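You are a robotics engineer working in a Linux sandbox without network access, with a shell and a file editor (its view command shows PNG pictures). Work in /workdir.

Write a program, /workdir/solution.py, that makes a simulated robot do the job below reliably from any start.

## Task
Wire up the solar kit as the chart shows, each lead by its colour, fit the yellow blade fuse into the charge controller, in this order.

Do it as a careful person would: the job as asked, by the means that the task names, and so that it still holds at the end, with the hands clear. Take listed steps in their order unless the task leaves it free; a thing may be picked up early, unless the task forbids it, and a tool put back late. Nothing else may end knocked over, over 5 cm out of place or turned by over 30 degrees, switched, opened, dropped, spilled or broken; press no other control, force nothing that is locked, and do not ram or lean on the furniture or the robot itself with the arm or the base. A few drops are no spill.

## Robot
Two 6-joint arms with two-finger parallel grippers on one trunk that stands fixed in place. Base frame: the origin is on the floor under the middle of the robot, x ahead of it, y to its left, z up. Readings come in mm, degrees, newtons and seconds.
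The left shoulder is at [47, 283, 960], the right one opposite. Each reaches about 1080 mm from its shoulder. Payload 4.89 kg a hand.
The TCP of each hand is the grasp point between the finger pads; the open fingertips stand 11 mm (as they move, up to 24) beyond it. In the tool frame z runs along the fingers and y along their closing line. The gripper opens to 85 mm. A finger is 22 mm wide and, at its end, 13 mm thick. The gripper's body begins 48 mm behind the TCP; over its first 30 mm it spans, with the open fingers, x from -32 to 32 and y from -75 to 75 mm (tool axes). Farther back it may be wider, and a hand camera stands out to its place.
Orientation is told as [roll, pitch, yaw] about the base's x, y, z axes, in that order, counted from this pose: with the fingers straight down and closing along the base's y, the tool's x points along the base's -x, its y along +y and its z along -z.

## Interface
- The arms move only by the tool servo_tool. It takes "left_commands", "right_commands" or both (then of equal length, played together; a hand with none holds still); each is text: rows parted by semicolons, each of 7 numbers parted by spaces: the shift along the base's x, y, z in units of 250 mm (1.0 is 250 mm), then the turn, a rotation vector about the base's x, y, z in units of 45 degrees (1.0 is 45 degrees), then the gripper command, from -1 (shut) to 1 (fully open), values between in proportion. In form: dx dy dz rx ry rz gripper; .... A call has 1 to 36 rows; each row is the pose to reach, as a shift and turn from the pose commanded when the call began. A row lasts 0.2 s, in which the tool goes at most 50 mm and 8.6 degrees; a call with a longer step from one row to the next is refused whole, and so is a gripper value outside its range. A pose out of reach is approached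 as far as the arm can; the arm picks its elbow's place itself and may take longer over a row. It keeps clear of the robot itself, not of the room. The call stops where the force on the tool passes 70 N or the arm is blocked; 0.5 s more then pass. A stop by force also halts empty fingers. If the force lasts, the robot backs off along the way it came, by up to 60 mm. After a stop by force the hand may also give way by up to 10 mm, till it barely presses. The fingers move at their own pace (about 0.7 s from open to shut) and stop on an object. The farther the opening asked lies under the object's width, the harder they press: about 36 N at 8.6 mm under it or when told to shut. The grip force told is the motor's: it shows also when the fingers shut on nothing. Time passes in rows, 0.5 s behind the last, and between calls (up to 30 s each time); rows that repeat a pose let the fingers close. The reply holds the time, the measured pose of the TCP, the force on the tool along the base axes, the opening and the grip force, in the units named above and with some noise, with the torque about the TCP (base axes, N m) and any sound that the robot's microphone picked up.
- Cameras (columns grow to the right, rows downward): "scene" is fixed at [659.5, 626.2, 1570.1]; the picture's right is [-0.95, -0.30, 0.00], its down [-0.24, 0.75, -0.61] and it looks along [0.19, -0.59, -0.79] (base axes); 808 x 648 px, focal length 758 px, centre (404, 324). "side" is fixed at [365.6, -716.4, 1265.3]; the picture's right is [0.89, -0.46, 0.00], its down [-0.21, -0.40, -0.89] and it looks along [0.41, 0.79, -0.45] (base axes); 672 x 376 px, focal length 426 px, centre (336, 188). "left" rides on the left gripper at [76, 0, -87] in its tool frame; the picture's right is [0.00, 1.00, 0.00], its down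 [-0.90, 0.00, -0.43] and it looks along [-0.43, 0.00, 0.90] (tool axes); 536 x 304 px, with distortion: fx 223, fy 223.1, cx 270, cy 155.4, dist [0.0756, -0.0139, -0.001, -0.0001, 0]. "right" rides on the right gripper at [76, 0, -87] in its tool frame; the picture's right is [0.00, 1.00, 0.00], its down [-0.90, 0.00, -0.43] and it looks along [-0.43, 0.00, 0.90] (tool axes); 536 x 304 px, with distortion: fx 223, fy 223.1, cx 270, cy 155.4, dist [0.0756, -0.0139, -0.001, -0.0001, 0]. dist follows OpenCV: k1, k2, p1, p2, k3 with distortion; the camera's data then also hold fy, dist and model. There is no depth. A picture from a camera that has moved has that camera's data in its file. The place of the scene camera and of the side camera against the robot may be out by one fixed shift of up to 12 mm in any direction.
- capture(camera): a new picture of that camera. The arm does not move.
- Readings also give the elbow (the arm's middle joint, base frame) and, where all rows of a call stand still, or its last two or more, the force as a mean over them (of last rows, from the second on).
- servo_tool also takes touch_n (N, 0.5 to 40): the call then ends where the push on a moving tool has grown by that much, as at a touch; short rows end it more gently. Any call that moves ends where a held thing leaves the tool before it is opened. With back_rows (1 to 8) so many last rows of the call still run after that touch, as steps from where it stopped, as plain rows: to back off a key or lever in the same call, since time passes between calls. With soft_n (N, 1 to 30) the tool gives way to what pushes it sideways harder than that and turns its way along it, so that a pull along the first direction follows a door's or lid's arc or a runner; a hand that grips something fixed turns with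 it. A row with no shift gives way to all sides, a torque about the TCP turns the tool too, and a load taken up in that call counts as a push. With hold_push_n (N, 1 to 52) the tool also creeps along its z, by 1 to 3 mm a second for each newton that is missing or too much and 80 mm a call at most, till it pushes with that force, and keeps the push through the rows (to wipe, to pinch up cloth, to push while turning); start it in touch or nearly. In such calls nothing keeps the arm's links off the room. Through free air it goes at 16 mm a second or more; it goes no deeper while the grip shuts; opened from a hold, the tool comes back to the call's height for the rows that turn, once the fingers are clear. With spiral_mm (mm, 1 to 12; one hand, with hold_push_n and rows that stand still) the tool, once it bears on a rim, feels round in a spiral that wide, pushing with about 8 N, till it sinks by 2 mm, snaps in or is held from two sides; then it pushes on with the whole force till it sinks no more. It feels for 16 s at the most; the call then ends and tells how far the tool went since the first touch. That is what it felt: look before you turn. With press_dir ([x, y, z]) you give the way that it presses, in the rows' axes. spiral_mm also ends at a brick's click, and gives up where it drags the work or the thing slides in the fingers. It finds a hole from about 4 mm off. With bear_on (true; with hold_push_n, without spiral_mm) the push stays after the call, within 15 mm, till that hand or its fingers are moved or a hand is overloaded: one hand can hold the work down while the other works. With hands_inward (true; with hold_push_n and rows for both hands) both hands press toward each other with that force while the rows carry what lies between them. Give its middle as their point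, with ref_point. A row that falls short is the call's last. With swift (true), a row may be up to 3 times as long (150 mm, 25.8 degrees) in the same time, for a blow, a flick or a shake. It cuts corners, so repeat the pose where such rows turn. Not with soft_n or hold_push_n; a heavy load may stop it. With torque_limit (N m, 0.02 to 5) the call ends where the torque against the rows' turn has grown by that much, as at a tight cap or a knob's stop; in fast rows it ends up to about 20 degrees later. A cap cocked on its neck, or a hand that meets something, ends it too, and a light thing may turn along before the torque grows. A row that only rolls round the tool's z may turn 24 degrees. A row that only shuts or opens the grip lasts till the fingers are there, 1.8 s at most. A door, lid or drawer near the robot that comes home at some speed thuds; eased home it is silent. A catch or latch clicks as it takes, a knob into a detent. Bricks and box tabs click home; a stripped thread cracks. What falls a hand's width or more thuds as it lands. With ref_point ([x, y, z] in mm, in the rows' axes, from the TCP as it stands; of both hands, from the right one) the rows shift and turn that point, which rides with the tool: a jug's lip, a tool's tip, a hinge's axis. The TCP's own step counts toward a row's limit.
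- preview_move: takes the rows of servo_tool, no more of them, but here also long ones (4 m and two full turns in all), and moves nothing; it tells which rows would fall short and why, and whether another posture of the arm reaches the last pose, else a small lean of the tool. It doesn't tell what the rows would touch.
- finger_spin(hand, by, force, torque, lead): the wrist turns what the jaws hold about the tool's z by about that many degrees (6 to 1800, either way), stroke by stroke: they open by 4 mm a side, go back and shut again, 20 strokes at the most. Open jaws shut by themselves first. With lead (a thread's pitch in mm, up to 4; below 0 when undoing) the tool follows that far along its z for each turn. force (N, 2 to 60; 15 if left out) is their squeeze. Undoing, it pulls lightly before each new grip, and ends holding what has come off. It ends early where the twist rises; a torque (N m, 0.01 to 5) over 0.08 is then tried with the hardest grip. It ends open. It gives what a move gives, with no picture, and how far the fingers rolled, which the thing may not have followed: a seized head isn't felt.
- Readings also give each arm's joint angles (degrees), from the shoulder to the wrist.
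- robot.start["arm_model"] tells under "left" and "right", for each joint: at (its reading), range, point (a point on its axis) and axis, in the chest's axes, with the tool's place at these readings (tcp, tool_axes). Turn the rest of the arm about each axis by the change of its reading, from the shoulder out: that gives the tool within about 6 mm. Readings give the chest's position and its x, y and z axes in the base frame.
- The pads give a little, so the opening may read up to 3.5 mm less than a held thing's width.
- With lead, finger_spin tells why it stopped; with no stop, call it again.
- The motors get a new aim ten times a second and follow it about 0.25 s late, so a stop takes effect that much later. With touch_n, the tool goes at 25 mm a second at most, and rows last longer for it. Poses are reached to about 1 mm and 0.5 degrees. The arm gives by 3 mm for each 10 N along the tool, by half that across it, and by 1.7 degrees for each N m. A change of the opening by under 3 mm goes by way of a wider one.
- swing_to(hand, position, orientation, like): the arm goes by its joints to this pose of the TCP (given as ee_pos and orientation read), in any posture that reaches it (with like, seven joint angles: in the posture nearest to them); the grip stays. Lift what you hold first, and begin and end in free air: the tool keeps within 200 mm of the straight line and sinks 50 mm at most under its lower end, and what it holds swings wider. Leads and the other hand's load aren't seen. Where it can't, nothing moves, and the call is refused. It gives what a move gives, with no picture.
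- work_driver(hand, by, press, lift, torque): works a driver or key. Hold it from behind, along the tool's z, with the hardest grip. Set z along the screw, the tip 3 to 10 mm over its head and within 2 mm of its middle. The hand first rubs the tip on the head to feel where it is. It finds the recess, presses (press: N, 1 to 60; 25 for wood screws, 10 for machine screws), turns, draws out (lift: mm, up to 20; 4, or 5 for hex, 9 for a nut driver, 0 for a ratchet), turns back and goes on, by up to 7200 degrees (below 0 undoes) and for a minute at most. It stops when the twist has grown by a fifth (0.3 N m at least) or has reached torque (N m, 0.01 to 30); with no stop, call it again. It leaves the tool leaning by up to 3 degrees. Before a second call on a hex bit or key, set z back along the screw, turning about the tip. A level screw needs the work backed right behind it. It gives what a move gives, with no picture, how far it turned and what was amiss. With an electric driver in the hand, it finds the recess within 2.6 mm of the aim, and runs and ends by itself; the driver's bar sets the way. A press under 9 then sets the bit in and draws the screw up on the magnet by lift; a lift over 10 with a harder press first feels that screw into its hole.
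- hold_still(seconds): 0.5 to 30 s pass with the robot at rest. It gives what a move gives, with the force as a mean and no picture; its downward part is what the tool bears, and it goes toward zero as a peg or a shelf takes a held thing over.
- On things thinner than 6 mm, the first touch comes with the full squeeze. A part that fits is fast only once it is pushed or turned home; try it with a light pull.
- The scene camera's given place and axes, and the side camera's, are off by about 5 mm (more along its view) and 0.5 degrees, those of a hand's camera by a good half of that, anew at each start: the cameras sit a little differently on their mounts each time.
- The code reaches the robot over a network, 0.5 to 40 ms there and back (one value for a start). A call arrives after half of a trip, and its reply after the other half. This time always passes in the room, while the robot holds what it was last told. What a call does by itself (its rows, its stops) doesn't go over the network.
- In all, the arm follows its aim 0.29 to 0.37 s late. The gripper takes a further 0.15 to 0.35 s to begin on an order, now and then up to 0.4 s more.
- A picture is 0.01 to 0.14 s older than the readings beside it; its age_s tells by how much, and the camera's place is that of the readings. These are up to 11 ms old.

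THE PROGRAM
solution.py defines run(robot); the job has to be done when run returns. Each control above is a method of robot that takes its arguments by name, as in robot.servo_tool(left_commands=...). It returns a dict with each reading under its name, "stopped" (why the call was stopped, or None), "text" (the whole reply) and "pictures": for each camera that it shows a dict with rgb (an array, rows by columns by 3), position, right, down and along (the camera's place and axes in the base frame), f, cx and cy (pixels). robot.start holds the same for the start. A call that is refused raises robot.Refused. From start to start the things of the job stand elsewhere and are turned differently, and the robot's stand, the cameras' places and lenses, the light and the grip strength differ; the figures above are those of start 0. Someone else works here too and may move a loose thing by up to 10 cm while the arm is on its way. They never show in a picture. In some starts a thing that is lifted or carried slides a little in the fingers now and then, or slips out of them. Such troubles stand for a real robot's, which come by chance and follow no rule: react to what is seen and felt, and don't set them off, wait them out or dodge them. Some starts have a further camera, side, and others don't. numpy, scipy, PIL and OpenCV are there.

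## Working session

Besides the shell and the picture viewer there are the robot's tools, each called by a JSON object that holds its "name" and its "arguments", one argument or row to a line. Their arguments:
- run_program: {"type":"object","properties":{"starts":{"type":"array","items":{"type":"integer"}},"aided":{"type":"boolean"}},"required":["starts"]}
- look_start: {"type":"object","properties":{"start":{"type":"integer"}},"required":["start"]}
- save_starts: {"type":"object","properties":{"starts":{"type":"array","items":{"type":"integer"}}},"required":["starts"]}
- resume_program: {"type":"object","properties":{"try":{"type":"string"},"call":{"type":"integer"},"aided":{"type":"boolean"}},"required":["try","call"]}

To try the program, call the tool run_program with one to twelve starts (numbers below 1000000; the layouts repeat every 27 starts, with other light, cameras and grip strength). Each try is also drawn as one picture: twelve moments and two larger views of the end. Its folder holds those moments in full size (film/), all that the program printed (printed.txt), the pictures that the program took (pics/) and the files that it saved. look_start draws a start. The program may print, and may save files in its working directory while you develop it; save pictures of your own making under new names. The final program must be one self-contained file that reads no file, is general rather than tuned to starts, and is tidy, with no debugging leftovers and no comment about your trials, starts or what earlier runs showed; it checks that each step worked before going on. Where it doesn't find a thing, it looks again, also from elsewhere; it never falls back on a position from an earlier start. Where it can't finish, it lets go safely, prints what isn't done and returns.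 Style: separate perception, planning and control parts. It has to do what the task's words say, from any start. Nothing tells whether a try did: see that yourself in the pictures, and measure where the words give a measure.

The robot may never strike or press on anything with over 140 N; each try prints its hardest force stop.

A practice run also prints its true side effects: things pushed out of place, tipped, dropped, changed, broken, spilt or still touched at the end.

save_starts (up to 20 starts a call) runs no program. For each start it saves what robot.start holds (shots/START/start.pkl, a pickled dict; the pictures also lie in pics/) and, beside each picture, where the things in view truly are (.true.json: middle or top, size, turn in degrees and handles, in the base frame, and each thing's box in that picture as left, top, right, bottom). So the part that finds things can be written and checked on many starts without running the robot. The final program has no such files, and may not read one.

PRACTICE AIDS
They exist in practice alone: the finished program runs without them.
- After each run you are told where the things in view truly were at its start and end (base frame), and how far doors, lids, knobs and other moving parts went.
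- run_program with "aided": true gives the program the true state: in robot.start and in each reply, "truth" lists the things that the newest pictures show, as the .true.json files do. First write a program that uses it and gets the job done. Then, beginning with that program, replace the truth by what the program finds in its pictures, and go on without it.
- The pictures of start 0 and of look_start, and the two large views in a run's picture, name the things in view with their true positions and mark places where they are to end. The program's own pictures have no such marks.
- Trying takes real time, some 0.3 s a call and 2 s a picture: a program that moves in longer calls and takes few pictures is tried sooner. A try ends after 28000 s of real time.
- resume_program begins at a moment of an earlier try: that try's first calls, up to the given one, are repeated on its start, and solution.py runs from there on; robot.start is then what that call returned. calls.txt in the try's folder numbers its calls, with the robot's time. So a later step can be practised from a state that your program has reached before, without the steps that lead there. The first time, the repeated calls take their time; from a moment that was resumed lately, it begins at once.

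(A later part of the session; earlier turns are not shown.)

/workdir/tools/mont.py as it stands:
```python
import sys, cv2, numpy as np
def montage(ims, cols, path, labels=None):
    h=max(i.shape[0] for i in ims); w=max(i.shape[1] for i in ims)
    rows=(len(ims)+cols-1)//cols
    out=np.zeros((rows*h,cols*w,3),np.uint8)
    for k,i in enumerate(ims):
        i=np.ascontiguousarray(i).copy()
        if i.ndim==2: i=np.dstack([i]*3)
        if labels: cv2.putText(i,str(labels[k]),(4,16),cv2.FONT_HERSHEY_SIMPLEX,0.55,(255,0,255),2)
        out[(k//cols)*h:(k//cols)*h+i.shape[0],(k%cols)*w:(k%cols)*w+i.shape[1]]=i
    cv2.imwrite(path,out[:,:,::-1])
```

```bash
cd /workdir && cat src/50_arms.py src/52_skills.py src/60_job.py
```

```text
# ======================================================================================
# Control
# ======================================================================================

class Arms:
    """Moves the hands and keeps their latest readings and the poses last commanded."""

    MOST_ROWS = 36
    ROW_TURN = 8.0

    def __init__(self, robot, space):
        self.robot, self.space, self.reading = robot, space, robot.start
        self.aim = {hand: self.pose(hand) for hand in HANDS}
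        self.width = {hand: 0.0 if self.reading[hand + "_grasp_force"] > 5 else self.opening(hand) for hand in HANDS}
        self.cameras = {}

    def pose(self, hand):
        return Pose(vec(*self.reading[hand + "_ee_pos"]),
                    turn("xyz", self.reading[hand + "_orientation"]) @ FINGERS_DOWN)

    def opening(self, hand):
        return float(np.clip(self.reading[hand + "_opening"], 0.0, 85.0))

    def force(self, hand):
        return vec(*self.reading[hand + "_ft_force"])

    def heard(self, *sounds):
        return any(sound in str(self.reading.get("heard", "")) for sound in sounds)

    def _call(self, rows, **options):
        """One servo call; rows holds a list of poses for each hand that moves. Returns why it stopped."""
        commands = {}
        for hand, poses in rows.items():
            aim, grip = self.aim[hand], np.clip(self.width[hand] / 42.5 - 1, -1, 1)
            numbers = [np.r_[(pose.p - aim.p) / 250, to_rotvec(pose.R @ aim.R.T) / 45, grip] for pose in poses]
            commands[hand + "_commands"] = "; ".join(" ".join(f"{n:.5f}" for n in row) for row in numbers)
        try:
            self.reading = self.robot.servo_tool(**commands, **options)
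        except self.robot.Refused as refusal:
            raise Setback(f"a move was refused: {refusal}") from refusal
        for hand, poses in rows.items():
            strayed = np.linalg.norm(self.pose(hand).p - poses[-1].p) > 25
            gave_way = self.reading["stopped"] or "hold_push_n" in options
            self.aim[hand] = self.pose(hand) if gave_way or strayed else poses[-1]
        return self.reading["stopped"]

    def _rows(self, hand, waypoints, pace):
        """Poses one row apart along the waypoints, with a gentle start and end; pace is mm a row."""
        poses = self.space.path(hand, [self.aim[hand], *waypoints], pace / 12)
        efforts = [max(np.linalg.norm(b.p - a.p) / pace, np.linalg.norm(to_rotvec(b.R @ a.R.T)) / self.ROW_TURN)
                   for a, b in itertools.pairwise(poses)]
        done = np.cumsum([0.0] + efforts)
        for count in itertools.count(1):
            steps = np.minimum(0.3 * np.minimum(np.arange(1, count + 1), np.arange(count, 0, -1)), 0.9)
            if steps.sum() >= done[-1]:
                marks = np.cumsum(steps)[:-1] * done[-1] / steps.sum()
                return [poses[index] for index in np.searchsorted(done, marks)] + [poses[-1]]

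    def follow(self, routes, pace=48.0, rest=2, **options):
        """Take each hand along its waypoints, then rest for some rows. Returns why it stopped early."""
        rows = {hand: self._rows(hand, waypoints, pace) for hand, waypoints in routes.items()}
        count = max(map(len, rows.values())) + rest
        rows = {hand: poses + poses[-1:] * (count - len(poses)) for hand, poses in rows.items()}
        for first in range(0, count, self.MOST_ROWS):
            stopped = self._call({hand: poses[first:first + self.MOST_ROWS] for hand, poses in rows.items()}, **options)
            if stopped:
                return stopped
        return None

    def move(self, hand, *waypoints, **options):
        stopped = self.follow({hand: waypoints}, **options)
        if stopped:
            raise Setback(f"the {hand} hand was stopped: {stopped}")

    def travel(self, goals, load=(), arch=0.0, **options):
        """Take each hand to its goal by a route that keeps clear of the kit."""
        routes = {hand: self.space.route(hand, self.aim[hand], goal, max(self.opening(hand), self.width[hand]), load, arch)
                  for hand, goal in goals.items()}
        if None in routes.values():
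            raise Setback("there is no clear way for the hand")
        stopped = self.follow(routes, **options)
        if stopped:
            raise Setback(f"a hand was stopped on its way: {stopped}")

    def work_at(self, hand, goal, **options):
        """Take the hand to the goal, with the other hand parked out of its way."""
        other = HANDS[1 - HANDS.index(hand)]
        parking = self.space.parking(other)
        goals = {hand: goal}
        if np.linalg.norm(self.aim[other].p - parking.p) > 30:
            side = math.copysign(1.0, parking.p[1])
            goals[other] = parking
            if side * self.aim[other].p[1] - max(side * goal.p[1], side * self.aim[hand].p[1]) < 330:
                self.travel({other: goals.pop(other)}, rest=0)
        self.travel(goals, **options)

    def view(self, hand, target, distance, heading=0.0, tilt=0.0, roll=0.0):
        """Look at the target with this hand, or the nearer one. Returns a list of one view, or none."""
        nearest = sorted(HANDS, key=lambda h: abs(self.space.arms[h].base[1] - target[1])
                         + 0.1 * np.linalg.norm(self.aim[h].p - target))
        for hand in [hand] if hand else nearest:
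            goal = self.space.viewpoint(hand, target, distance, heading, tilt, roll, self.width[hand])
            if goal is not None:
                self.work_at(hand, goal, rest=4)
                return [self.look(hand)]
        return []

    def settle(self, hand, goal):
        """Wait till the hand has come to rest, and take out what error is left."""
        self.move(hand, goal, pace=20.0, rest=3)
        self.aim[hand] = self.pose(hand)
        if np.linalg.norm(self.aim[hand].p - goal.p) > 0.5:
            self.move(hand, goal, pace=20.0)

    def probe(self, hand, goal, touch, pace=4.0):
        """Go slowly toward the goal. True if the hand touched something on the way."""
        return bool(self.follow({hand: [goal]}, pace=pace, rest=1, touch_n=touch))

    def press(self, hand, direction, force, rows=5, **options):
        self._call({hand: [self.aim[hand]] * rows}, hold_push_n=force, press_dir=list(map(float, direction)), **options)

    def hold(self, hand, rows=3):
        self._call({hand: [self.aim[hand]] * rows})

    def grip(self, hand, width):
        self.width[hand] = width
        self.hold(hand)

    def look(self, hand):
        picture = self.robot.capture(camera=hand)["pictures"][hand]
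        if hand not in self.cameras:
            self.cameras[hand] = Camera(picture)
        return View(self.cameras[hand], picture, self.pose(hand), self.opening(hand))


class Skills:
    """What one hand does with one thing. Each skill checks itself and raises Setback if it failed."""

    def __init__(self, arms, planner):
        self.arms, self.planner, self.kit = arms, planner, planner.kit
        self.grasp = None      # of the thing now in a hand
        self.held = None       # its pose in the tool frame

    @property
    def load(self):
        return (self.held.to_world(self.grasp.thing.extent),)

    def close_in(self, grasp, overview):
        """Hover over the thing and look again; returns the grasp made to fit what is seen."""
        arms, hand, thing = self.arms, grasp.hand, grasp.thing
        arms.width[hand] = grasp.opening
        arms.work_at(hand, backed_off(grasp.pose), rest=3)
        view = arms.look(hand)
        if Patch(view, self.kit, thing.kind, thing.colour, thing.pose.p).match(thing.pose)[1] < 0.4:
            return grasp
        fresh = refit([overview, view], self.kit, thing)
        trace("refit", fresh.pose.p, fresh.pose.p - thing.pose.p, "h%.0f" % fresh.pose.heading, "dh%.0f" % wrap(fresh.pose.heading - thing.pose.heading), "pitch%.0f" % math.degrees(math.asin(fresh.pose.R[2, 0])), "m%.2f" % fresh.match)  #DEV
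        if fresh.match < 0.55:
            raise Setback(f"the {thing.name} is no longer where it was")
        return Grasp(hand, fresh, grasp.style)

    def pick(self, grasp):
        arms, hand = self.arms, grasp.hand
        arms.settle(hand, backed_off(grasp.pose, 22.0))
        if arms.probe(hand, grasp.pose, 4.0):
            short = arms.pose(hand).p[2] - grasp.pose.p[2]
            trace("touch short %.1f" % short)  #DEV
            if short > 4.5:
                arms.move(hand, backed_off(grasp.pose))
                raise Setback(f"the fingers met something above the {grasp.thing.name}")
            arms.move(hand, arms.aim[hand].shifted(0.8 * UP))
        self.held = grasp.held.shifted((grasp.pose.p - arms.aim[hand].p) @ grasp.pose.R * vec(1, 0, 1))
        arms.grip(hand, 0.0)
        self.grasp = grasp
        if not self.holding():
            opening = arms.opening(hand)
            self.let_go()
            raise Setback(f"the fingers shut to {opening:.1f} mm on the {grasp.thing.name}")
        arms.move(hand, backed_off(arms.aim[hand]), pace=25.0, rest=1)
        self.check_grip()

    def holding(self):
        return -3.5 < self.arms.opening(self.grasp.hand) - self.grasp.width < 2.0

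    def check_grip(self):
        if not self.holding():
            raise Setback(f"the {self.grasp.thing.name} slipped out of the fingers")

    def carry(self, goal, rest=2):
        hand = self.grasp.hand
        arch = min(0.25 * np.linalg.norm(goal.p - self.arms.aim[hand].p), 70.0) if self.grasp.thing.kind == "plug" else 0
        self.arms.travel({hand: goal}, self.load, arch, pace=32.0, rest=rest)
        self.check_grip()

    def look_at_hold(self):
        """Update the held thing's pose from a picture of it between the fingers."""
        thing = self.grasp.thing
        held, match = fit_held(self.arms.look(self.grasp.hand), self.kit, thing, self.held)
        trace("held", held.p - self.held.p, to_rotvec(held.R @ self.held.R.T), "m%.2f" % match)  #DEV
        if match > 0.5:
            self.held = held

    def let_go(self):
        hand, opening = self.grasp.hand, self.grasp.opening
        self.grasp = None
        self.arms.grip(hand, opening)
        self.arms.move(hand, backed_off(self.arms.aim[hand]), pace=25.0, rest=0)

    def set_down(self, place):
        """Lower the held thing at the place till it touches, and let go."""
        arms, hand = self.arms, self.grasp.hand
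        pose = place @ self.held.inverse()
        self.carry(backed_off(pose), rest=0)
        arms.move(hand, pose.shifted(12 * UP), pace=20.0)
        if arms.probe(hand, pose.shifted(-1.5 * UP), 2.5, pace=2.5):
            arms.move(hand, arms.aim[hand].shifted(0.7 * UP), rest=0)
        self.let_go()

    def plug_in(self, socket):
        arms, hand, inward = self.arms, self.grasp.hand, self.kit.frame.R[:, 0]

        def home():
            pose = self.planner.plugging_pose(hand, self.held, socket)
            if pose is None:
                raise Setback(f"the {self.grasp.thing.name} sits too badly in the fingers")
            return pose

        for _ in range(2):
            self.carry(home().shifted(30 * UP - 125 * inward), rest=3)
            self.look_at_hold()
            pose = home()
            arms.move(hand, pose.shifted(12 * UP - 50 * inward), pose.shifted(-19 * inward), pace=25.0, rest=0)
            arms.settle(hand, pose.shifted(-19 * inward))
            self.check_grip()
            if self._push_home(pose, inward, 20.0, 5.0):
                self.kit.seated[socket] = self.grasp.thing.colour
                self.let_go()
                return
            arms.move(hand, arms.aim[hand].shifted(-25 * inward), pose.shifted(20 * UP - 60 * inward), pace=15.0)
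            self.check_grip()
        raise Setback(f"the {self.grasp.thing.name} would not go into its socket")

    def fit_fuse(self):
        arms, hand = self.arms, self.grasp.hand

        def home():
            pose = self.planner.fitting_pose(hand, self.held)
            if pose is None:
                raise Setback("the fuse sits too badly in the fingers")
            return pose

        for _ in range(2):
            self.carry(home().shifted(40 * UP), rest=3)
            self.look_at_hold()
            pose = home()
            arms.settle(hand, pose.shifted((BLADE_LENGTH + 6) * UP))
            self.check_grip()
            arms.look(hand)  #DEV
            if self._push_home(pose, -UP, 25.0, 3.0):
                arms.look(hand)  #DEV
                self.let_go()
                return
            arms.look(hand)  #DEV
            arms.move(hand, arms.aim[hand].shifted(30 * UP), pace=10.0)
            self.check_grip()
        raise Setback("the fuse would not go into its holder")

    def _push_home(self, pose, direction, force, search):
        """Touch the opening's rim, feel for the opening and press in. True once it is heard to catch."""
        arms, hand = self.arms, self.grasp.hand
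        arms.probe(hand, pose.shifted(3 * direction), 3.0, pace=2.5)
        trace("touch at", (arms.pose(hand).p - pose.p))  #DEV
        if not arms.heard("snap", "click"):
            arms.press(hand, direction, force, spiral_mm=search)
            trace("spiral to", (arms.pose(hand).p - pose.p))  #DEV
        if not arms.heard("snap", "click") and (arms.pose(hand).p - pose.p) @ direction > -5.0:
            arms.press(hand, direction, 1.6 * force, rows=8)
            trace("press to", (arms.pose(hand).p - pose.p))  #DEV
        return arms.heard("snap", "click")

    def drag(self, hand, pose, shift):
        """Press the shut fingertips lightly on a thing and draw it along the table."""
        arms = self.arms
        arms.width[hand] = 0.0
        arms.work_at(hand, backed_off(pose, 90.0))
        if arms.probe(hand, backed_off(pose, 8.0), 5.0, pace=5.0):
            arms.move(hand, backed_off(pose, 90.0), pace=20.0)
            raise Setback("the hand met something on its way down")
        if arms.probe(hand, pose.shifted(-4 * UP), 2.0, pace=2.0):
            arms.follow({hand: [arms.aim[hand].shifted(shift)]}, pace=6.0, hold_push_n=3.0, press_dir=[0, 0, -1])
        arms.move(hand, backed_off(arms.aim[hand], 90.0), pace=25.0)


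# ======================================================================================
# The job
# ======================================================================================

class Survey:
    """Finds the fixed parts, reads the chart and calibrates the hand cameras."""

    # (distance, heading, tilt, roll) of the looks at the controller's sockets
    CALIBRATION_LOOKS = ((190, 0, 38, 0), (200, 35, 30, 0), (200, 0, 20, 22), (200, 0, 20, -22), (200, -35, 30, 0))

    def __init__(self, arms):
        self.arms, self.space = arms, arms.space
        self.overviews = []

    def find_kit(self):
        frame = self._find_controller()
        kit = Kit(frame)
        self._find_devices(kit)
        self.space.update(kit)
        views = [view for hand in HANDS for look in self.CALIBRATION_LOOKS
                 for view in self.arms.view(hand, frame.to_world((0, 0, SOCKET_HEIGHT)), *look)]
        kit.frame = calibrate(views, frame)
        kit.sockets.update({("controller", port): mouth for port, mouth in zip(PORTS, port_mouths(kit.frame))})
        self._locate_sockets(kit)
        self.space.update(kit)
        return kit

    def _overview(self, ahead, spread):
        """One look with each hand, from high up."""
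        goals = {hand: self.space.viewpoint(hand, vec(ahead, side * spread, BENCH_HEIGHT + 20), 420, 0, 25)
                 for hand, side in zip(HANDS, (1, -1))}
        self.arms.travel(goals, rest=3)
        views = [self.arms.look(hand) for hand in HANDS]
        self.overviews += views
        return views

    def _find_controller(self):
        for ahead, spread in ((880, 220), (880, 420), (960, 180), (760, 250)):
            for holder in filter(lambda found: found is not None, map(find_holder, self._overview(ahead, spread))):
                guess = level_pose(holder - HOLDER_TOP + 8 * UP, 0.0)
                for distance, tilt in ((200, 40), (270, 32)):
                    for view in self.arms.view(None, guess.to_world((0, 0, SOCKET_HEIGHT)), distance, 0, tilt):
                        frame = find_controller(view, guess)
                        if frame is not None:
                            return frame
        raise Setback("the charge controller was not found")

    def _find_devices(self, kit):
        for offset in (None, 300, -300, 480, -480):
            if offset is not None:
                self.overviews += self.arms.view(None, kit.frame.to_world((0, offset, 20)), 340, 0, 35)
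            places = find_devices(self.overviews, kit.frame)
            if places is not None:
                kit.sockets.update({(device, device): place for device, place in places.items()})
                return
        raise Setback("not all four devices were found")

    def _locate_sockets(self, kit):
        views = []
        for device in sorted(PORTS, key=lambda name: kit.sockets[name, name][1]):
            guess, mouth = kit.sockets[device, device], None
            guess = kit.frame.to_world((0, kit.frame.to_local(guess)[1], SOCKET_HEIGHT))
            for distance, heading, tilt in ((160, 0, 40), (160, 25, 35), (160, -25, 35), (130, 0, 48), (200, 0, 25)):
                views += self.arms.view(None, guess, distance, heading, tilt)
                mouth = locate_socket([view for view in views if np.linalg.norm(view.pose.p - guess) < 270], kit.frame, guess)
                if mouth is not None:
                    break
            if mouth is None:
                raise Setback(f"the {device}'s socket was not found")
            kit.sockets[device, device] = mouth

    def read_wiring(self, kit):
        """The lead colour for each port."""
        for offset, distance, heading, tilt in ((0, 400, 0, 55), (80, 380, 10, 48), (-80, 380, -10, 48), (0, 480, 0, 42)):
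            for view in self.arms.view(None, kit.frame.to_world((280, offset, 125)), distance, heading, tilt):
                wiring = read_chart(view, kit.frame)
                trace("chart", wiring)  #DEV
                wiring = wiring or dict(zip(PORTS, COLOURS))  #DEV
                if wiring is not None:
                    return wiring
        raise Setback("the chart could not be read")


class Bench:
    """Keeps track of the loose things, and looks for them where they are not as last seen."""

    def __init__(self, arms, kit):
        self.arms, self.kit = arms, kit
        self.things = []

    def take_stock(self):
        frame = self.kit.frame
        views = [view for y in (220, -220) for view in self.arms.view(None, frame.to_world((-180, y, 0)), 310, 0, -6)]
        self.kit.table_front = find_table_front(views, frame) or self.kit.table_front
        found = [thing for view in views for thing in find_things(view, self.kit, (*COLOURS, "wood"), frame.to_world((-100, 0, 0)), (460, 1100))]
        self.things = distinct(found, 14.0)

    def known(self, kind, colour):
        return [thing for thing in self.things if (thing.kind, thing.colour) == (kind, colour)]

    def note(self, old, place):
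        """The thing has been moved to the place, or has left the table if there is none."""
        self.things = [thing for thing in self.things
                       if thing.name != old.name or np.linalg.norm(thing.pose.p - old.pose.p) > 15]
        if place is not None:
            self.things.append(replace(old, pose=place))

    def _search_spots(self, kind, colour):
        frame = self.kit.frame
        known = [thing.pose.p for thing in self.known(kind, colour)]
        if len(known) == 2 and np.linalg.norm(known[0] - known[1]) < 120:
            known = [np.mean(known, axis=0)]
        grid = [frame.to_world((x, y, 0)) for x in (-60, -220) for y in (0, 260, -260)]
        grid.sort(key=lambda spot: np.linalg.norm(spot - (known or [frame.p])[0]))
        edges = sorted(y + side * DEVICE_BOXES[device][0][1][1] for (device, _), mouth in self.kit.sockets.items()
                       for y in [0.0 if device == "controller" else frame.to_local(mouth)[1]] for side in (-1, 1))
        gaps = sorted({round((a + b) / 2) for a, b in itertools.pairwise(edges) if 20 < b - a < 75}, key=abs)
        return ([(spot, 215) for spot in known] + [(spot, 290) for spot in grid]
                + [(frame.to_world((50, y, 0)), 280) for y in gaps]
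                + [(frame.to_world((-150, y, 0)), 320) for y in (500, -500)])

    def find(self, kind, colour, count=1):
        """Fresh sightings of up to count such things."""
        found = []
        for spot, distance in self._search_spots(kind, colour):
            for view in self.arms.view(None, spot, distance):
                found = distinct(found + self._sight(view, kind, colour, spot), 14.0)
            if len(found) >= count:
                break
        self.things = [thing for thing in self.things if (thing.kind, thing.colour) != (kind, colour)] + found[:count]
        if not found:
            raise Setback(f"no {colour} {kind} was found")
        return found[:count]

    def close_view(self, thing):
        """The thing as seen from right above it, looking again if it was seen from afar."""
        if thing.trust > 0.9:
            return thing
        for view in self.arms.view(None, thing.pose.p, 215):
            for fresh in self._sight(view, thing.kind, thing.colour, thing.pose.p):
                if np.linalg.norm(fresh.pose.p - thing.pose.p) < 20:
                    return max(fresh, thing, key=merit)
        return thing

    def _sight(self, view, kind, colour, spot):
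        things = find_things(view, self.kit, (colour,), vec(*spot[:2], self.kit.table), (400, 560))
        if kind == "fuse":
            things += find_on_controller(view, self.kit)
        trace("sight", [(t.name, t.pose.p, round(t.pose.heading), round(t.match, 2), round(t.trust, 2)) for t in things])  #DEV
        return [thing for thing in things if thing.kind == kind]


class Job:
    TRIES = 7          # for each plug, and for the fuse

    def __init__(self, robot):
        self.arms = Arms(robot, Space(robot.start))
        self.kit = self.wiring = self.bench = self.planner = self.skills = self.rest_home = None
        self.fuse_fitted = False
        JOB[:] = [self]  #DEV

    def prepare(self):
        self.arms.width = dict.fromkeys(HANDS, 28.0)
        survey = Survey(self.arms)
        self.kit = survey.find_kit()
        trace("frame", self.kit.frame.p, "%.2f" % self.kit.frame.heading, {k[0][:3]: v for k, v in self.kit.sockets.items() if k[0] != "controller"}, [(c.mount.p, to_rotvec(c.mount.R)) for c in self.arms.cameras.values()])  #DEV
        self.wiring = survey.read_wiring(self.kit)
        self.planner = Planner(self.arms.space, self.kit)
        self.skills = Skills(self.arms, self.planner)
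        self.bench = Bench(self.arms, self.kit)
        self.bench.take_stock()
        trace("stock", self.kit.table_front, [(t.name, t.pose.p, round(t.pose.heading), round(t.match, 2)) for t in self.bench.things])  #DEV
        self.rest_home = next((rest.pose for rest in self.bench.known("rest", "wood")), None)

    def handle(self, find, plan_for, finish, done=lambda thing: False):
        """Find a thing and bring it step by step to its goal, looking anew after each step or setback."""
        shunned = set()
        for _ in range(self.TRIES):
            thing = plan = None
            try:
                thing = self.bench.close_view(find())
                if done(thing):
                    return True
                clutter = Clutter(thing.view, self.kit, thing)
                plan = plan_for(thing, clutter, shunned)
                trace("plan", thing.name, plan and ("%.0f" % plan.cost, plan.grasp.hand, tuple(round(v, 1) for v in plan.grasp.style), plan.place and (plan.place.p, round(plan.place.heading))))  #DEV
                if plan is None:
                    self._draw_out(thing, clutter)
                    continue
                self.skills.pick(self.skills.close_in(plan.grasp, thing.view))
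                if plan.place is None:
                    finish()
                    self.bench.note(thing, None)
                    return True
                self.skills.set_down(plan.place)
                self.bench.note(thing, plan.place)
                shunned.clear()
            except Setback as setback:
                print(f"Setback: {setback}")
                trace("SETBACK", setback)  #DEV
                if thing is None:
                    return False
                if plan is not None:
                    shunned.add((plan.grasp.hand, plan.grasp.style))
                self._recover(thing)
            finally:
                self.arms.space.update(self.kit)
        return False

    def _draw_out(self, thing, clutter):
        way = self.planner.dragging(thing, clutter)
        if way is None:
            raise Setback(f"the {thing.name} is out of the hands' reach")
        self.skills.drag(*way)
        self.bench.note(thing, thing.pose.shifted(way[2]))

    def _recover(self, thing):
        """After a setback, put down what is still in the hand and note where it should be looked for."""
        skills = self.skills
        if skills.grasp is None:
            return
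        hand = skills.grasp.hand
        now = self.arms.pose(hand) @ skills.held
        place = self.planner.resting_place(thing, now)
        try:
            if skills.holding():
                skills.set_down(place)
            else:
                place = level_pose(vec(*now.p[:2], place.p[2]), now.heading)
        except Setback as setback:
            print(f"Setback: {setback}")
        if skills.grasp is not None:
            skills.grasp = None
            self.arms.grip(hand, 28.0 if thing.kind == "plug" else 60.0)
        self.bench.note(thing, place)

    def stow_fuse(self):
        """Lay the fuse on the controller, where no lead can cover it or sweep it away."""
        return self.handle(lambda: self.bench.find("fuse", "yellow")[0],
                           lambda fuse, clutter, shunned: self.planner.for_fuse(fuse, clutter, shunned, fit=False),
                           None, lambda fuse: fuse.underside > self.kit.table + CASE_HEIGHT / 2)

    def open_sockets(self, port):
        return [socket for socket in ((port, port), ("controller", port)) if socket not in self.kit.seated]

    def connect(self, port):
        """Plug in what is still loose of the port's lead, the device's end first."""
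        colour = self.wiring[port]
        for socket in self.open_sockets(port):
            loose = len(self.open_sockets(port))
            if not self.handle(lambda: outer_plug(self.bench.find("plug", colour, loose), self.kit),
                               lambda plug, clutter, shunned: self.planner.for_plug(plug, socket, clutter, shunned),
                               lambda: self.skills.plug_in(socket)):
                return

    def wire(self):
        def depth(port):
            plugs = self.bench.known("plug", self.wiring[port])
            return -max((self.kit.frame.to_local(plug.pose.p)[0] for plug in plugs), default=0.0)

        order = sorted(PORTS, key=depth)
        order = ["fan", "battery", "panel", "lamp"]  #DEV
        for _ in range(2):
            for port in order:
                self.connect(port)

    def fit_fuse(self):
        self.fuse_fitted = self.handle(
            lambda: self.bench.find("fuse", "yellow")[0],
            lambda fuse, clutter, shunned: self.planner.for_fuse(fuse, clutter, shunned, fit=True), self.skills.fit_fuse)

    def withdraw(self):
        self.arms.travel({hand: self.arms.space.parking(hand) for hand in HANDS})


def run(robot):
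    job = Job(robot)
    try:
        job.prepare()
        job.stow_fuse()
        job.wire()
        job.fit_fuse()
        for y in (200, -200): job.arms.view(None, job.kit.frame.to_world((-100, y, 0)), 330, 0, 0)  #DEV
    except Setback as setback:
        print(f"Given up: {setback}")
    job.withdraw()
    print("seated", len(job.kit.seated), "fuse", job.fuse_fitted)
```

```bash
cd /workdir && cat tools/dev.py tools/off.py tools/build.py tools/pics.py; ls runs; ls runs/007_start15
```

```text
# ---- development hooks (never part of the final file) ----
import pickle, time, traceback
np.set_printoptions(precision=1, suppress=True, linewidth=200)
class Spy:
    def __init__(s, robot):
        s.r = robot; s.start = robot.start; s.Refused = robot.Refused; s.last = robot.start; s.snaps = []; s.n = 0
        s.f = open('trace.txt', 'w'); s.truth = {}; s.see(robot.start)
    def see(s, r):
        got = {}
        for t in r.get('truth') or []: got.setdefault(t['name'], []).append(t)
        s.truth.update(got)
    def where(s):
        return '>'.join(f.name for f in traceback.extract_stack()[:-2] if f.filename == __file__ and not f.name.startswith('<') and f.name not in ('run', '_run', '_call', 'follow', 'look', 'wire', 'handle', 'connect', 'prepare', 'work_at', 'hold'))[-50:]
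    def log(s, *a): print(*a, file=s.f, flush=True)
    def servo_tool(s, **kw):
        s.n += 1; r = s.last = s.r.servo_tool(**kw); s.see(r)
        ex = {k: v for k, v in r.items() if not k.startswith(('left_', 'right_', 'chest')) and k not in ('pictures', 'text', 'arm_model', 'truth', 'clock') and 'joints allow' not in k and v}
        for h in HANDS:
            if h + '_commands' in kw:
                s.log('#%d t%.1f' % (s.n, r['clock']), s.where(), h[0].upper(), r[h + '_ee_pos'], [round(v) for v in r[h + '_orientation']], 'F', r[h + '_ft_force'], 'o', r[h + '_opening'], 'g%.0f' % r[h + '_grasp_force'], ex or '')
        return r
    def capture(s, camera):
        s.n += 1; r = s.r.capture(camera=camera); s.see(r)
        pic = dict(r['pictures'][camera]); pic.update(name=s.where(), cam=camera, truth=r.get('truth'), n=s.n)
        pic['state'] = {k: v for k, v in s.last.items() if k not in ('pictures', 'text', 'arm_model', 'truth')}
        if JOB and getattr(JOB[0], 'kit', None) is not None: pic['kit'] = (JOB[0].kit.frame.p, JOB[0].kit.frame.R, dict(JOB[0].kit.sockets), dict(JOB[0].kit.seated), JOB[0].kit.table_front)
        if JOB and camera in JOB[0].arms.cameras: c = JOB[0].arms.cameras[camera]; pic['mount'] = (c.mount.p, c.mount.R); pic['tint'] = c.table_tint
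        s.snaps.append(pic); s.log('#%d pic %d' % (s.n, len(s.snaps) - 1), camera, pic['name'])
        return r
    def save(s): pickle.dump(s.snaps, open('snaps.pkl', 'wb'))
JOB = []; SPY = []
def trace(*a): SPY[0].log('   ', *a)
_run = run
def run(robot):
    SPY[:] = [Spy(robot)]; t0 = time.time()
    try: _run(SPY[0])
    except Exception: SPY[0].log(traceback.format_exc()); print('CRASH', traceback.format_exc().splitlines()[-1])
    finally: SPY[0].save(); print('real %.0f s, sim %.0f s, %d pics' % (time.time() - t0, SPY[0].last['clock'], len(SPY[0].snaps)))
"""offline helpers: load the src parts as one namespace"""
import glob, pickle, sys, time
sys.path.insert(0,'/workdir/tools')
from mont import montage
for _f in sorted(glob.glob('/workdir/src/*.py')): exec(compile(open(_f).read(),_f,'exec'))
def mkview(p,cams):
    h=p['cam']; st=p['state']
    if h not in cams: cams[h]=Camera(p)
    v=View(cams[h],p,Pose(vec(*st[h+'_ee_pos']),turn('xyz',st[h+'_orientation'])@FINGERS_DOWN),st[h+'_opening'])
    v.rgb=p['rgb']; v.name=p.get('name'); return v
def draw(v,things=(),s=1.5,im=None):
    im=cv2.resize(v.rgb if im is None else im,None,fx=s,fy=s,interpolation=cv2.INTER_CUBIC)
    for t in things:
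        for hull in SHAPES[t.kind]+(BLADES if t.kind=='fuse' else []):
            uv=v.project(t.pose.to_world(hull))
            if uv.min()<-999: continue
            cv2.polylines(im,[cv2.convexHull(((uv+.5)*s-.5).round().astype('i4'))],True,(0,255,0),1)
        u=(v.project(t.pose.p)*s).astype(int); cv2.putText(im,'%s%.2f'%(t.kind[0],t.match),(int(u[0])+10,int(u[1])-12),0,0.4,(0,0,0),1)
    return im
def trace(*a): print(*a)
JOB=[]
np.set_printoptions(precision=1,suppress=True,linewidth=190)
class Run:
    """views of a run, with the final calibration"""
    def __init__(s,name):
        s.dir=sorted(glob.glob(f'/workdir/runs/{name}'))[-1]; s.L=pickle.load(open(s.dir+'/snaps.pkl','rb')); s.cams={}
        for p in s.L:
            if p['cam'] not in s.cams: s.cams[p['cam']]=Camera(p)
            c=s.cams[p['cam']]
            if 'mount' in p: c.mount=Pose(*p['mount']); c.table_tint=p['tint']
        s.start=int(s.dir.split('start')[-1])
    def view(s,i): return mkview(s.L[i],s.cams)
    def kit(s,i=-1):
        k=next(p['kit'] for p in s.L[i:] if 'kit' in p); return Kit(Pose(k[0],k[1]),dict(k[2]),dict(k[3]),k[4])
    def named(s,n): return [i for i,p in enumerate(s.L) if n in p['name']]
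    def truth(s,i,n): return [np.array(t['centre']) for t in s.L[i]['truth'] or [] if n in t['name']]
    def space(s,i=-1):
        sp=Space(pickle.load(open('/workdir/shots/0/start.pkl','rb'))); sp.update(s.kit(i)); return sp
def boxes(v,kit,s=1.5,bx=None):
    im=cv2.resize(v.rgb,None,fx=s,fy=s,interpolation=cv2.INTER_CUBIC)
    for lo,hi in (kit.device_boxes() if bx is None else bx):
        if hi[1]-lo[1]>1000: continue
        C=box_corners(lo,hi)
        for i,j in itertools.combinations(range(8),2):
            if bin(i^j).count('1')==1:
                uv=v.project(kit.frame.to_world(np.linspace(C[i],C[j],8)))
                if uv.min()>-999: cv2.polylines(im,[(((uv+.5)*s-.5)*16).round().astype('i4')],False,(255,0,255),1,cv2.LINE_AA,4)
    return im
"""build.py [final | dev | exp/file.py]"""
import glob, sys, re
mode = sys.argv[1] if len(sys.argv) > 1 else 'dev'
text = ''.join(open(f).read() for f in sorted(glob.glob('/workdir/src/*.py')))
if mode == 'final':
    text = ''.join(l for l in text.splitlines(True) if '#DEV' not in l)
else:
    if mode != 'dev': text += '\n\n' + open(mode).read()
    text += open('/workdir/tools/dev.py').read()
compile(text, 'solution.py', 'exec')
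open('/workdir/solution.py', 'w').write(text)
print(len(text.splitlines()), 'lines')
"""pics.py RUN i j k ... [c=cols] [s=scale]: montage of saved hand pictures (turned upright)"""
import sys,pickle,glob,cv2
sys.path.insert(0,'/workdir/tools')
from mont import montage
a=sys.argv[1:]; L=pickle.load(open(sorted(glob.glob(f'/workdir/runs/{a[0]}/snaps.pkl'))[-1],'rb'))
o=dict(x.split('=') for x in a[1:] if '=' in x); I=[]
for x in a[1:]:
    if '=' in x: continue
    I+= list(range(int(x.split('-')[0]),int(x.split('-')[1])+1)) if '-' in x else [int(x)]
s=float(o.get('s',1))
montage([cv2.resize(L[i]['rgb'][::-1,::-1],None,fx=s,fy=s,interpolation=cv2.INTER_AREA if s<1 else cv2.INTER_CUBIC) for i in I],int(o.get('c',3)),'/workdir/tmp/a.png',['%d %s %s'%(i,L[i]['cam'][0],L[i]['name'].split('>')[-1]) for i in I])
003_start1
004_start1
005_start0
005_start12
005_start16
005_start19
005_start2
005_start20
005_start21
005_start25
005_start7
005_start8
006_start0
007_start13
007_start15
007_start17
007_start5
calls.txt
film
film.png
pics
printed.txt
snaps.pkl
solution.py
trace.txt
```

View /workdir/start0/pics/000_scene.png

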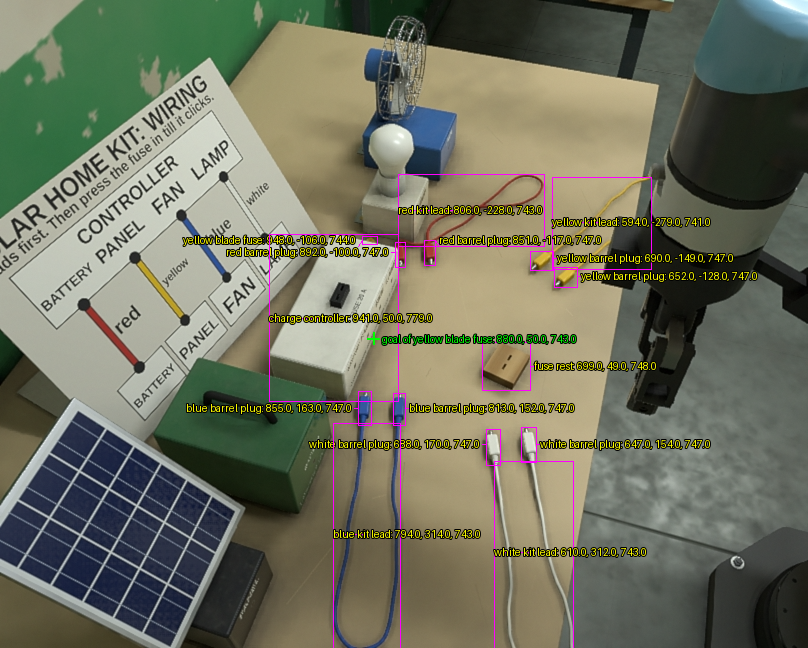

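```bash
cd /workdir && python3 tools/build.py dev && grep -v '^#' runs/007_start15/trace.txt | cut -c1-260 | head -40
```

```text
1865 lines
    frame [879.4   0.2 739.2] -0.09 {'bat': array([879.4, 215.3, 775.3]), 'fan': array([ 879.4, -374.9,  775. ]), 'pan': array([879.7, 385.3, 775.2]), 'lam': array([ 879.6, -219.8,  775.1])} [(array([-1.8, -0.6, -1. ]), array([-0.1,  0.1,  0. ])), (array([ 1.4
    chart {'battery': 'red', 'panel': 'yellow', 'fan': 'blue', 'lamp': 'white'}
    stock -307.99999999999994 [('yellow plug', array([657.2, -92.6, 746.2]), 91, 0.89), ('yellow plug', array([612.9, -93.2, 746.2]), 92, 0.88), ('fuse rest', array([684. ,   0.5, 747.2]), 158, 0.95), ('white plug', array([669.5, 118.1, 746.2]), -58, 0.85), ('
    sight [('yellow fuse', array([844.2, -38.4, 743.7]), -86, 0.93, np.float64(1.33))]
    plan yellow fuse ('21', 'right', (90, 0, 25, 0, -1, 12, 5.6), (array([909.5,  58.1, 805.7]), -40))
    refit [844.1 -38.2 744.2] [-0.1  0.2  0.5] h-85 dh1 pitch-4 m0.94
    sight [('yellow fuse', array([912.1,  59.7, 805.7]), 138, 0.9, np.float64(1.16))]
    sight [('blue plug', array([766.4,  43.3, 746.2]), -57, 0.9, np.float64(1.38)), ('blue plug', array([803.4,  67.1, 746.2]), -58, 0.86, np.float64(1.25))]
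    plan blue plug ('0', 'right', (0, 0, 25, 0, -2, 14, 1.5), None)
    refit [766.5  43.2 745.9] [ 0.  -0.1 -0.3] h-58 dh-1 pitch1 m0.83
    held [-3.5  0.  -1.7] [-0.  -0.1 -0. ] m0.86
    touch at [-6.8 -0.4 -1.6]
    spiral to [ 3.3 -0.6  3. ]
    sight [('blue plug', array([751.1,  66.3, 746.2]), 27, 0.91, np.float64(1.45))]
    plan blue plug ('0', 'left', (0, 0, 25, 0, -2, 14, 1.5), None)
    refit [751.2  66.5 745.8] [ 0.1  0.2 -0.4] h28 dh1 pitch0 m0.80
```

{"name": "run_program", "arguments": {
  "starts": [15,13,17,5],
  "aided": true
}}

```text
start 15: the program ran to its end; ended at 980 s after 417 calls; force stops 0; side effects: none; picture: runs/008_start15/film.png
truly, at the start (base frame, mm): yellow kit lead middle [637.0, -254.0, 743.0]; yellow barrel plug middle [613.0, -93.0, 747.0], turned 91.0 degrees; yellow barrel plug middle [657.0, -93.0, 747.0], turned 76.0 degrees; red kit lead middle [766.0, -308.0, 743.0]; red barrel plug middle [769.0, -146.0, 747.0], turned 109.0 degrees; red barrel plug middle [812.0, -152.0, 747.0], turned 58.0 degrees; white kit lead middle [568.0, 243.0, 733.0]; white barrel plug middle [633.0, 96.0, 747.0], turned -121.0 degrees; white barrel plug middle [670.0, 119.0, 747.0], turned -153.0 degrees; blue kit lead middle [700.0, 190.0, 743.0]; blue barrel plug middle [767.0, 43.0, 747.0], turned 139.0 degrees; blue barrel plug middle [804.0, 66.0, 747.0], turned 119.0 degrees; yellow blade fuse middle [844.0, -44.0, 744.0], turned -176.0 degrees; charge controller middle [941.0, 0.0, 779.0], turned -90.0 degrees; fuse rest middle [683.0, 0.0, 748.0], turned -112.0 degrees
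truly, at the end (base frame, mm): yellow kit lead middle [653.0, -232.0, 743.0]; yellow barrel plug middle [650.0, -69.0, 747.0], turned -165.0 degrees; yellow barrel plug middle [690.0, -82.0, 747.0], turned 82.0 degrees; red kit lead middle [744.0, 68.0, 757.0]; red barrel plug middle [865.0, 214.0, 776.0], turned 97.0 degrees; red barrel plug middle [866.0, 75.0, 776.0], turned -158.0 degrees; white kit lead middle [561.0, 190.0, 728.0]; white barrel plug middle [646.0, 75.0, 747.0], turned -77.0 degrees; white barrel plug middle [675.0, 65.0, 747.0], turned -131.0 degrees; blue kit lead middle [732.0, -199.0, 757.0]; blue barrel plug middle [865.0, -375.0, 776.0], turned -15.0 degrees; blue barrel plug middle [865.0, -25.0, 776.0], turned -11.0 degrees; yellow blade fuse middle [1030.0, -7.0, 744.0], turned 9.0 degrees; charge controller middle [941.0, 0.0, 779.0], turned -90.0 degrees
Setback: no yellow plug was found
Setback: the fingers shut to 0.0 mm on the white plug
Setback: the fingers shut to 0.0 mm on the white plug
Setback: the fingers shut to 0.0 mm on the white plug
Setback: the fingers shut to 0.1 mm on the white plug
Setback: the fingers shut to 0.1 mm on the white plug
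Setback: the fingers shut to 0.0 mm on the white plug
Setback: the fingers shut to 0.1 mm on the white plug
Setback: no yellow plug was found
Setback: the fingers shut to 0.0 mm on the white plug
Setback: the fingers shut to 0.0 mm on the white plug
Setback: the fingers shut to 0.0 mm on the white plug
Setback: the fingers shut to 0.0 mm on the white plug
Setback: the fingers shut to 0.0 mm on the white plug
Setback: the fingers shut to 0.2 mm on the white plug
Setback: the fingers shut to 0.0 mm on the white plug
Setback: the fuse sits too badly in the fingers
Setback: there is no clear way for the hand
Setback: the fingers shut to 14.3 mm on the yellow fuse
Setback: no yellow fuse was found
seated 4 fuse False
real 949 s, sim 980 s, 123 pics

start 13: the program ran to its end; ended at 1430 s after 574 calls; force stops 0; side effects: none; picture: runs/008_start13/film.png
truly, at the start (base frame, mm): yellow kit lead middle [591.0, -202.0, 741.0]; yellow barrel plug middle [643.0, -49.0, 747.0], turned -24.0 degrees; yellow barrel plug middle [682.0, -69.0, 747.0], turned -14.0 degrees; red kit lead middle [798.0, -206.0, 743.0]; red barrel plug middle [779.0, -45.0, 747.0], turned 117.0 degrees; red barrel plug middle [823.0, -46.0, 747.0], turned 66.0 degrees; white kit lead middle [598.0, 291.0, 742.0]; white barrel plug middle [625.0, 131.0, 747.0], turned 162.0 degrees; white barrel plug middle [667.0, 144.0, 747.0], turned 159.0 degrees; blue kit lead middle [801.0, 399.0, 743.0]; blue barrel plug middle [761.0, 258.0, 747.0], turned 56.0 degrees; blue barrel plug middle [798.0, 235.0, 747.0], turned 61.0 degrees; yellow blade fuse middle [846.0, 108.0, 744.0], turned 42.0 degrees; charge controller middle [941.0, 100.0, 779.0], turned -90.0 degrees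; fuse rest middle [742.0, 97.0, 748.0], turned -109.0 degrees
truly, at the end (base frame, mm): yellow kit lead middle [809.0, 228.0, 770.0]; yellow barrel plug middle [865.0, 482.0, 775.0], turned 92.0 degrees; yellow barrel plug middle [865.0, 124.0, 775.0], turned 72.0 degrees; red kit lead middle [709.0, 236.0, 752.0]; red barrel plug middle [866.0, 315.0, 775.0], turned 73.0 degrees; red barrel plug middle [865.0, 175.0, 775.0], turned 94.0 degrees; white kit lead middle [788.0, -136.0, 763.0]; white barrel plug middle [865.0, -120.0, 775.0], turned 103.0 degrees; white barrel plug middle [864.0, 24.0, 776.0], turned -70.0 degrees; blue kit lead middle [818.0, -79.0, 771.0]; blue barrel plug middle [865.0, -274.0, 775.0], turned 75.0 degrees; blue barrel plug middle [865.0, 75.0, 774.0], turned -5.0 degrees; yellow blade fuse middle [913.0, 164.0, 810.0], turned -48.0 degrees; charge controller middle [941.0, 100.0, 779.0], turned -90.0 degrees; fuse rest middle [752.0, 96.0, 748.0], turned -104.0 degrees; wiring chart middle [1140.0, 43.0, 873.0], turned -93.0 degrees
Setback: the blue plug sits too badly in the fingers
Setback: the blue plug would not go into its socket
Setback: there is no clear way for the hand
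Setback: the blue plug sits too badly in the fingers
Setback: the blue plug sits too badly in the fingers
Setback: there is no clear way for the hand
Setback: the blue plug sits too badly in the fingers
Setback: the fingers met something above the white plug
Setback: the fingers shut to 0.0 mm on the white plug
Setback: the fingers shut to 28.1 mm on the white plug
Setback: the fingers shut to 3.2 mm on the blue plug
Setback: there is no clear way for the hand
Given up: there is no clear way for the hand
CRASH <run_path>.Setback: there is no clear way for the hand
real 1855 s, sim 1430 s, 145 pics

start 17: the program ran to its end; ended at 2123 s after 796 calls; force stops 0; side effects: none; picture: runs/008_start17/film.png
truly, at the start (base frame, mm): yellow kit lead middle [609.0, -138.0, 743.0]; yellow barrel plug middle [648.0, 19.0, 747.0], turned 21.0 degrees; yellow barrel plug middle [689.0, 3.0, 747.0], turned 22.0 degrees; red kit lead middle [672.0, -262.0, 743.0]; red barrel plug middle [724.0, -108.0, 747.0], turned 91.0 degrees; red barrel plug middle [763.0, -128.0, 747.0], turned 41.0 degrees; white kit lead middle [741.0, 327.0, 745.0]; white barrel plug middle [661.0, 187.0, 747.0], turned -144.0 degrees; white barrel plug middle [701.0, 171.0, 747.0], turned -113.0 degrees; blue kit lead middle [748.0, 294.0, 743.0]; blue barrel plug middle [753.0, 132.0, 747.0], turned -171.0 degrees; blue barrel plug middle [796.0, 138.0, 747.0], turned 149.0 degrees; yellow blade fuse middle [831.0, -35.0, 744.0], turned 125.0 degrees; charge controller middle [941.0, 0.0, 779.0], turned -90.0 degrees
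truly, at the end (base frame, mm): yellow kit lead middle [736.0, 206.0, 752.0]; yellow barrel plug middle [866.0, 385.0, 775.0], turned 43.0 degrees; yellow barrel plug middle [814.0, -35.0, 749.0], turned 111.0 degrees; red kit lead middle [763.0, 216.0, 758.0]; red barrel plug middle [860.0, 265.0, 748.0], turned 57.0 degrees; red barrel plug middle [865.0, 74.0, 775.0], turned -67.0 degrees; white kit lead middle [817.0, -68.0, 761.0]; white barrel plug middle [864.0, -219.0, 775.0], turned -94.0 degrees; white barrel plug middle [865.0, -75.0, 776.0], turned -57.0 degrees; blue kit lead middle [783.0, -151.0, 753.0]; blue barrel plug middle [865.0, -374.0, 775.0], turned 109.0 degrees; blue barrel plug middle [864.0, -24.0, 774.0], turned 125.0 degrees; yellow blade fuse middle [904.0, -60.0, 810.0], turned 131.0 degrees; charge controller middle [941.0, 0.0, 779.0], turned -90.0 degrees
Setback: the fingers shut to 0.0 mm on the blue plug
Setback: the right hand was stopped: stopped in row 4 (right hand): the held thing left the tool; the commanded pose is now the measured one
Setback: the fingers shut to 0.0 mm on the red plug
Setback: the red plug slipped out of the fingers
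Setback: the fingers shut to 2.1 mm on the red plug
Setback: there is no clear way for the hand
Setback: there is no clear way for the hand
Setback: the fingers shut to 2.5 mm on the yellow plug
Setback: the fingers shut to 0.0 mm on the yellow plug
Setback: the yellow plug would not go into its socket
Setback: the white plug is no longer where it was
Setback: the fingers shut to 0.0 mm on the white plug
Setback: the white plug is no longer where it was
Setback: the white plug is no longer where it was
Setback: the fingers met something above the yellow plug
Setback: the fingers shut to 0.0 mm on the yellow plug
Setback: the fingers shut to 0.2 mm on the yellow plug
Setback: the fingers shut to 0.0 mm on the yellow plug
Setback: the yellow plug is no longer where it was
Setback: the yellow plug is no longer where it was
Setback: the fuse sits too badly in the fingers
Setback: there is no clear way for the hand
Setback: the fingers shut to 3.4 mm on the yellow fuse
seated 7 fuse False
real 2793 s, sim 2123 s, 199 pics

start 5: the program ran to its end; ended at 1665 s after 646 calls; force stops 0; side effects: none; picture: runs/008_start5/film.png
truly, at the start (base frame, mm): yellow kit lead middle [724.0, -325.0, 744.0]; yellow barrel plug middle [640.0, -185.0, 747.0], turned -60.0 degrees; yellow barrel plug middle [683.0, -169.0, 747.0], turned -66.0 degrees; red kit lead middle [731.0, -271.0, 744.0]; red barrel plug middle [795.0, -122.0, 747.0], turned 20.0 degrees; red barrel plug middle [833.0, -145.0, 747.0], turned 0.0 degrees; white kit lead middle [615.0, 179.0, 743.0]; white barrel plug middle [638.0, 18.0, 747.0], turned 116.0 degrees; white barrel plug middle [680.0, 30.0, 747.0], turned 103.0 degrees; blue kit lead middle [790.0, 364.0, 743.0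]; blue barrel plug middle [790.0, 215.0, 747.0], turned 75.0 degrees; blue barrel plug middle [832.0, 205.0, 747.0], turned 78.0 degrees; yellow blade fuse middle [802.0, 100.0, 744.0], turned 35.0 degrees; charge controller middle [941.0, 0.0, 779.0], turned -90.0 degrees
truly, at the end (base frame, mm): yellow kit lead middle [758.0, 160.0, 756.0]; yellow barrel plug middle [724.0, -14.0, 752.0], turned 74.0 degrees; yellow barrel plug middle [865.0, 385.0, 775.0], turned 90.0 degrees; red kit lead middle [772.0, 48.0, 755.0]; red barrel plug middle [866.0, 214.0, 775.0], turned 90.0 degrees; red barrel plug middle [865.0, 74.0, 774.0], turned 57.0 degrees; white kit lead middle [710.0, -134.0, 752.0]; white barrel plug middle [866.0, -220.0, 775.0], turned 92.0 degrees; white barrel plug middle [865.0, -75.0, 774.0], turned -169.0 degrees; blue kit lead middle [737.0, -204.0, 750.0]; blue barrel plug middle [865.0, -375.0, 775.0], turned 93.0 degrees; blue barrel plug middle [865.0, -26.0, 774.0], turned -133.0 degrees; yellow blade fuse middle [942.0, 0.0, 821.0], turned -90.0 degrees; charge controller middle [941.0, 0.0, 779.0], turned -90.0 degrees
Setback: the fingers shut to 0.0 mm on the yellow plug
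Setback: the fingers shut to 0.0 mm on the yellow plug
Setback: the left hand was stopped: stopped in row 5 (left hand): the held thing left the tool; the commanded pose is now the measured one
Setback: the yellow plug would not go into its socket
Setback: there is no clear way for the hand
Setback: the fingers shut to 0.0 mm on the yellow plug
Setback: the fingers shut to 3.2 mm on the yellow plug
Setback: the yellow plug would not go into its socket
Setback: the fingers shut to 0.0 mm on the yellow plug
Setback: the fingers shut to 0.0 mm on the yellow plug
Setback: the fingers shut to 0.0 mm on the yellow plug
Setback: the fingers shut to 0.2 mm on the yellow plug
Setback: the fingers shut to 0.1 mm on the yellow plug
Setback: the fingers shut to 0.0 mm on the yellow plug
Setback: the yellow plug would not go into its socket
Setback: there is no clear way for the hand
Setback: the fingers shut to 0.2 mm on the yellow plug
Setback: the fingers shut to 0.2 mm on the yellow plug
Setback: the fingers shut to 0.3 mm on the yellow plug
Setback: the fuse sits too badly in the fingers
Setback: there is no clear way for the hand
Setback: the fuse sits too badly in the fingers
Setback: there is no clear way for the hand
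Setback: the fingers shut to 8.9 mm on the yellow fuse
Setback: the fingers shut to 3.1 mm on the yellow fuse
Setback: the fuse sits too badly in the fingers
Setback: there is no clear way for the hand
Setback: the fingers shut to 33.8 mm on the yellow fuse
seated 7 fuse False
real 1948 s, sim 1665 s, 134 pics
```

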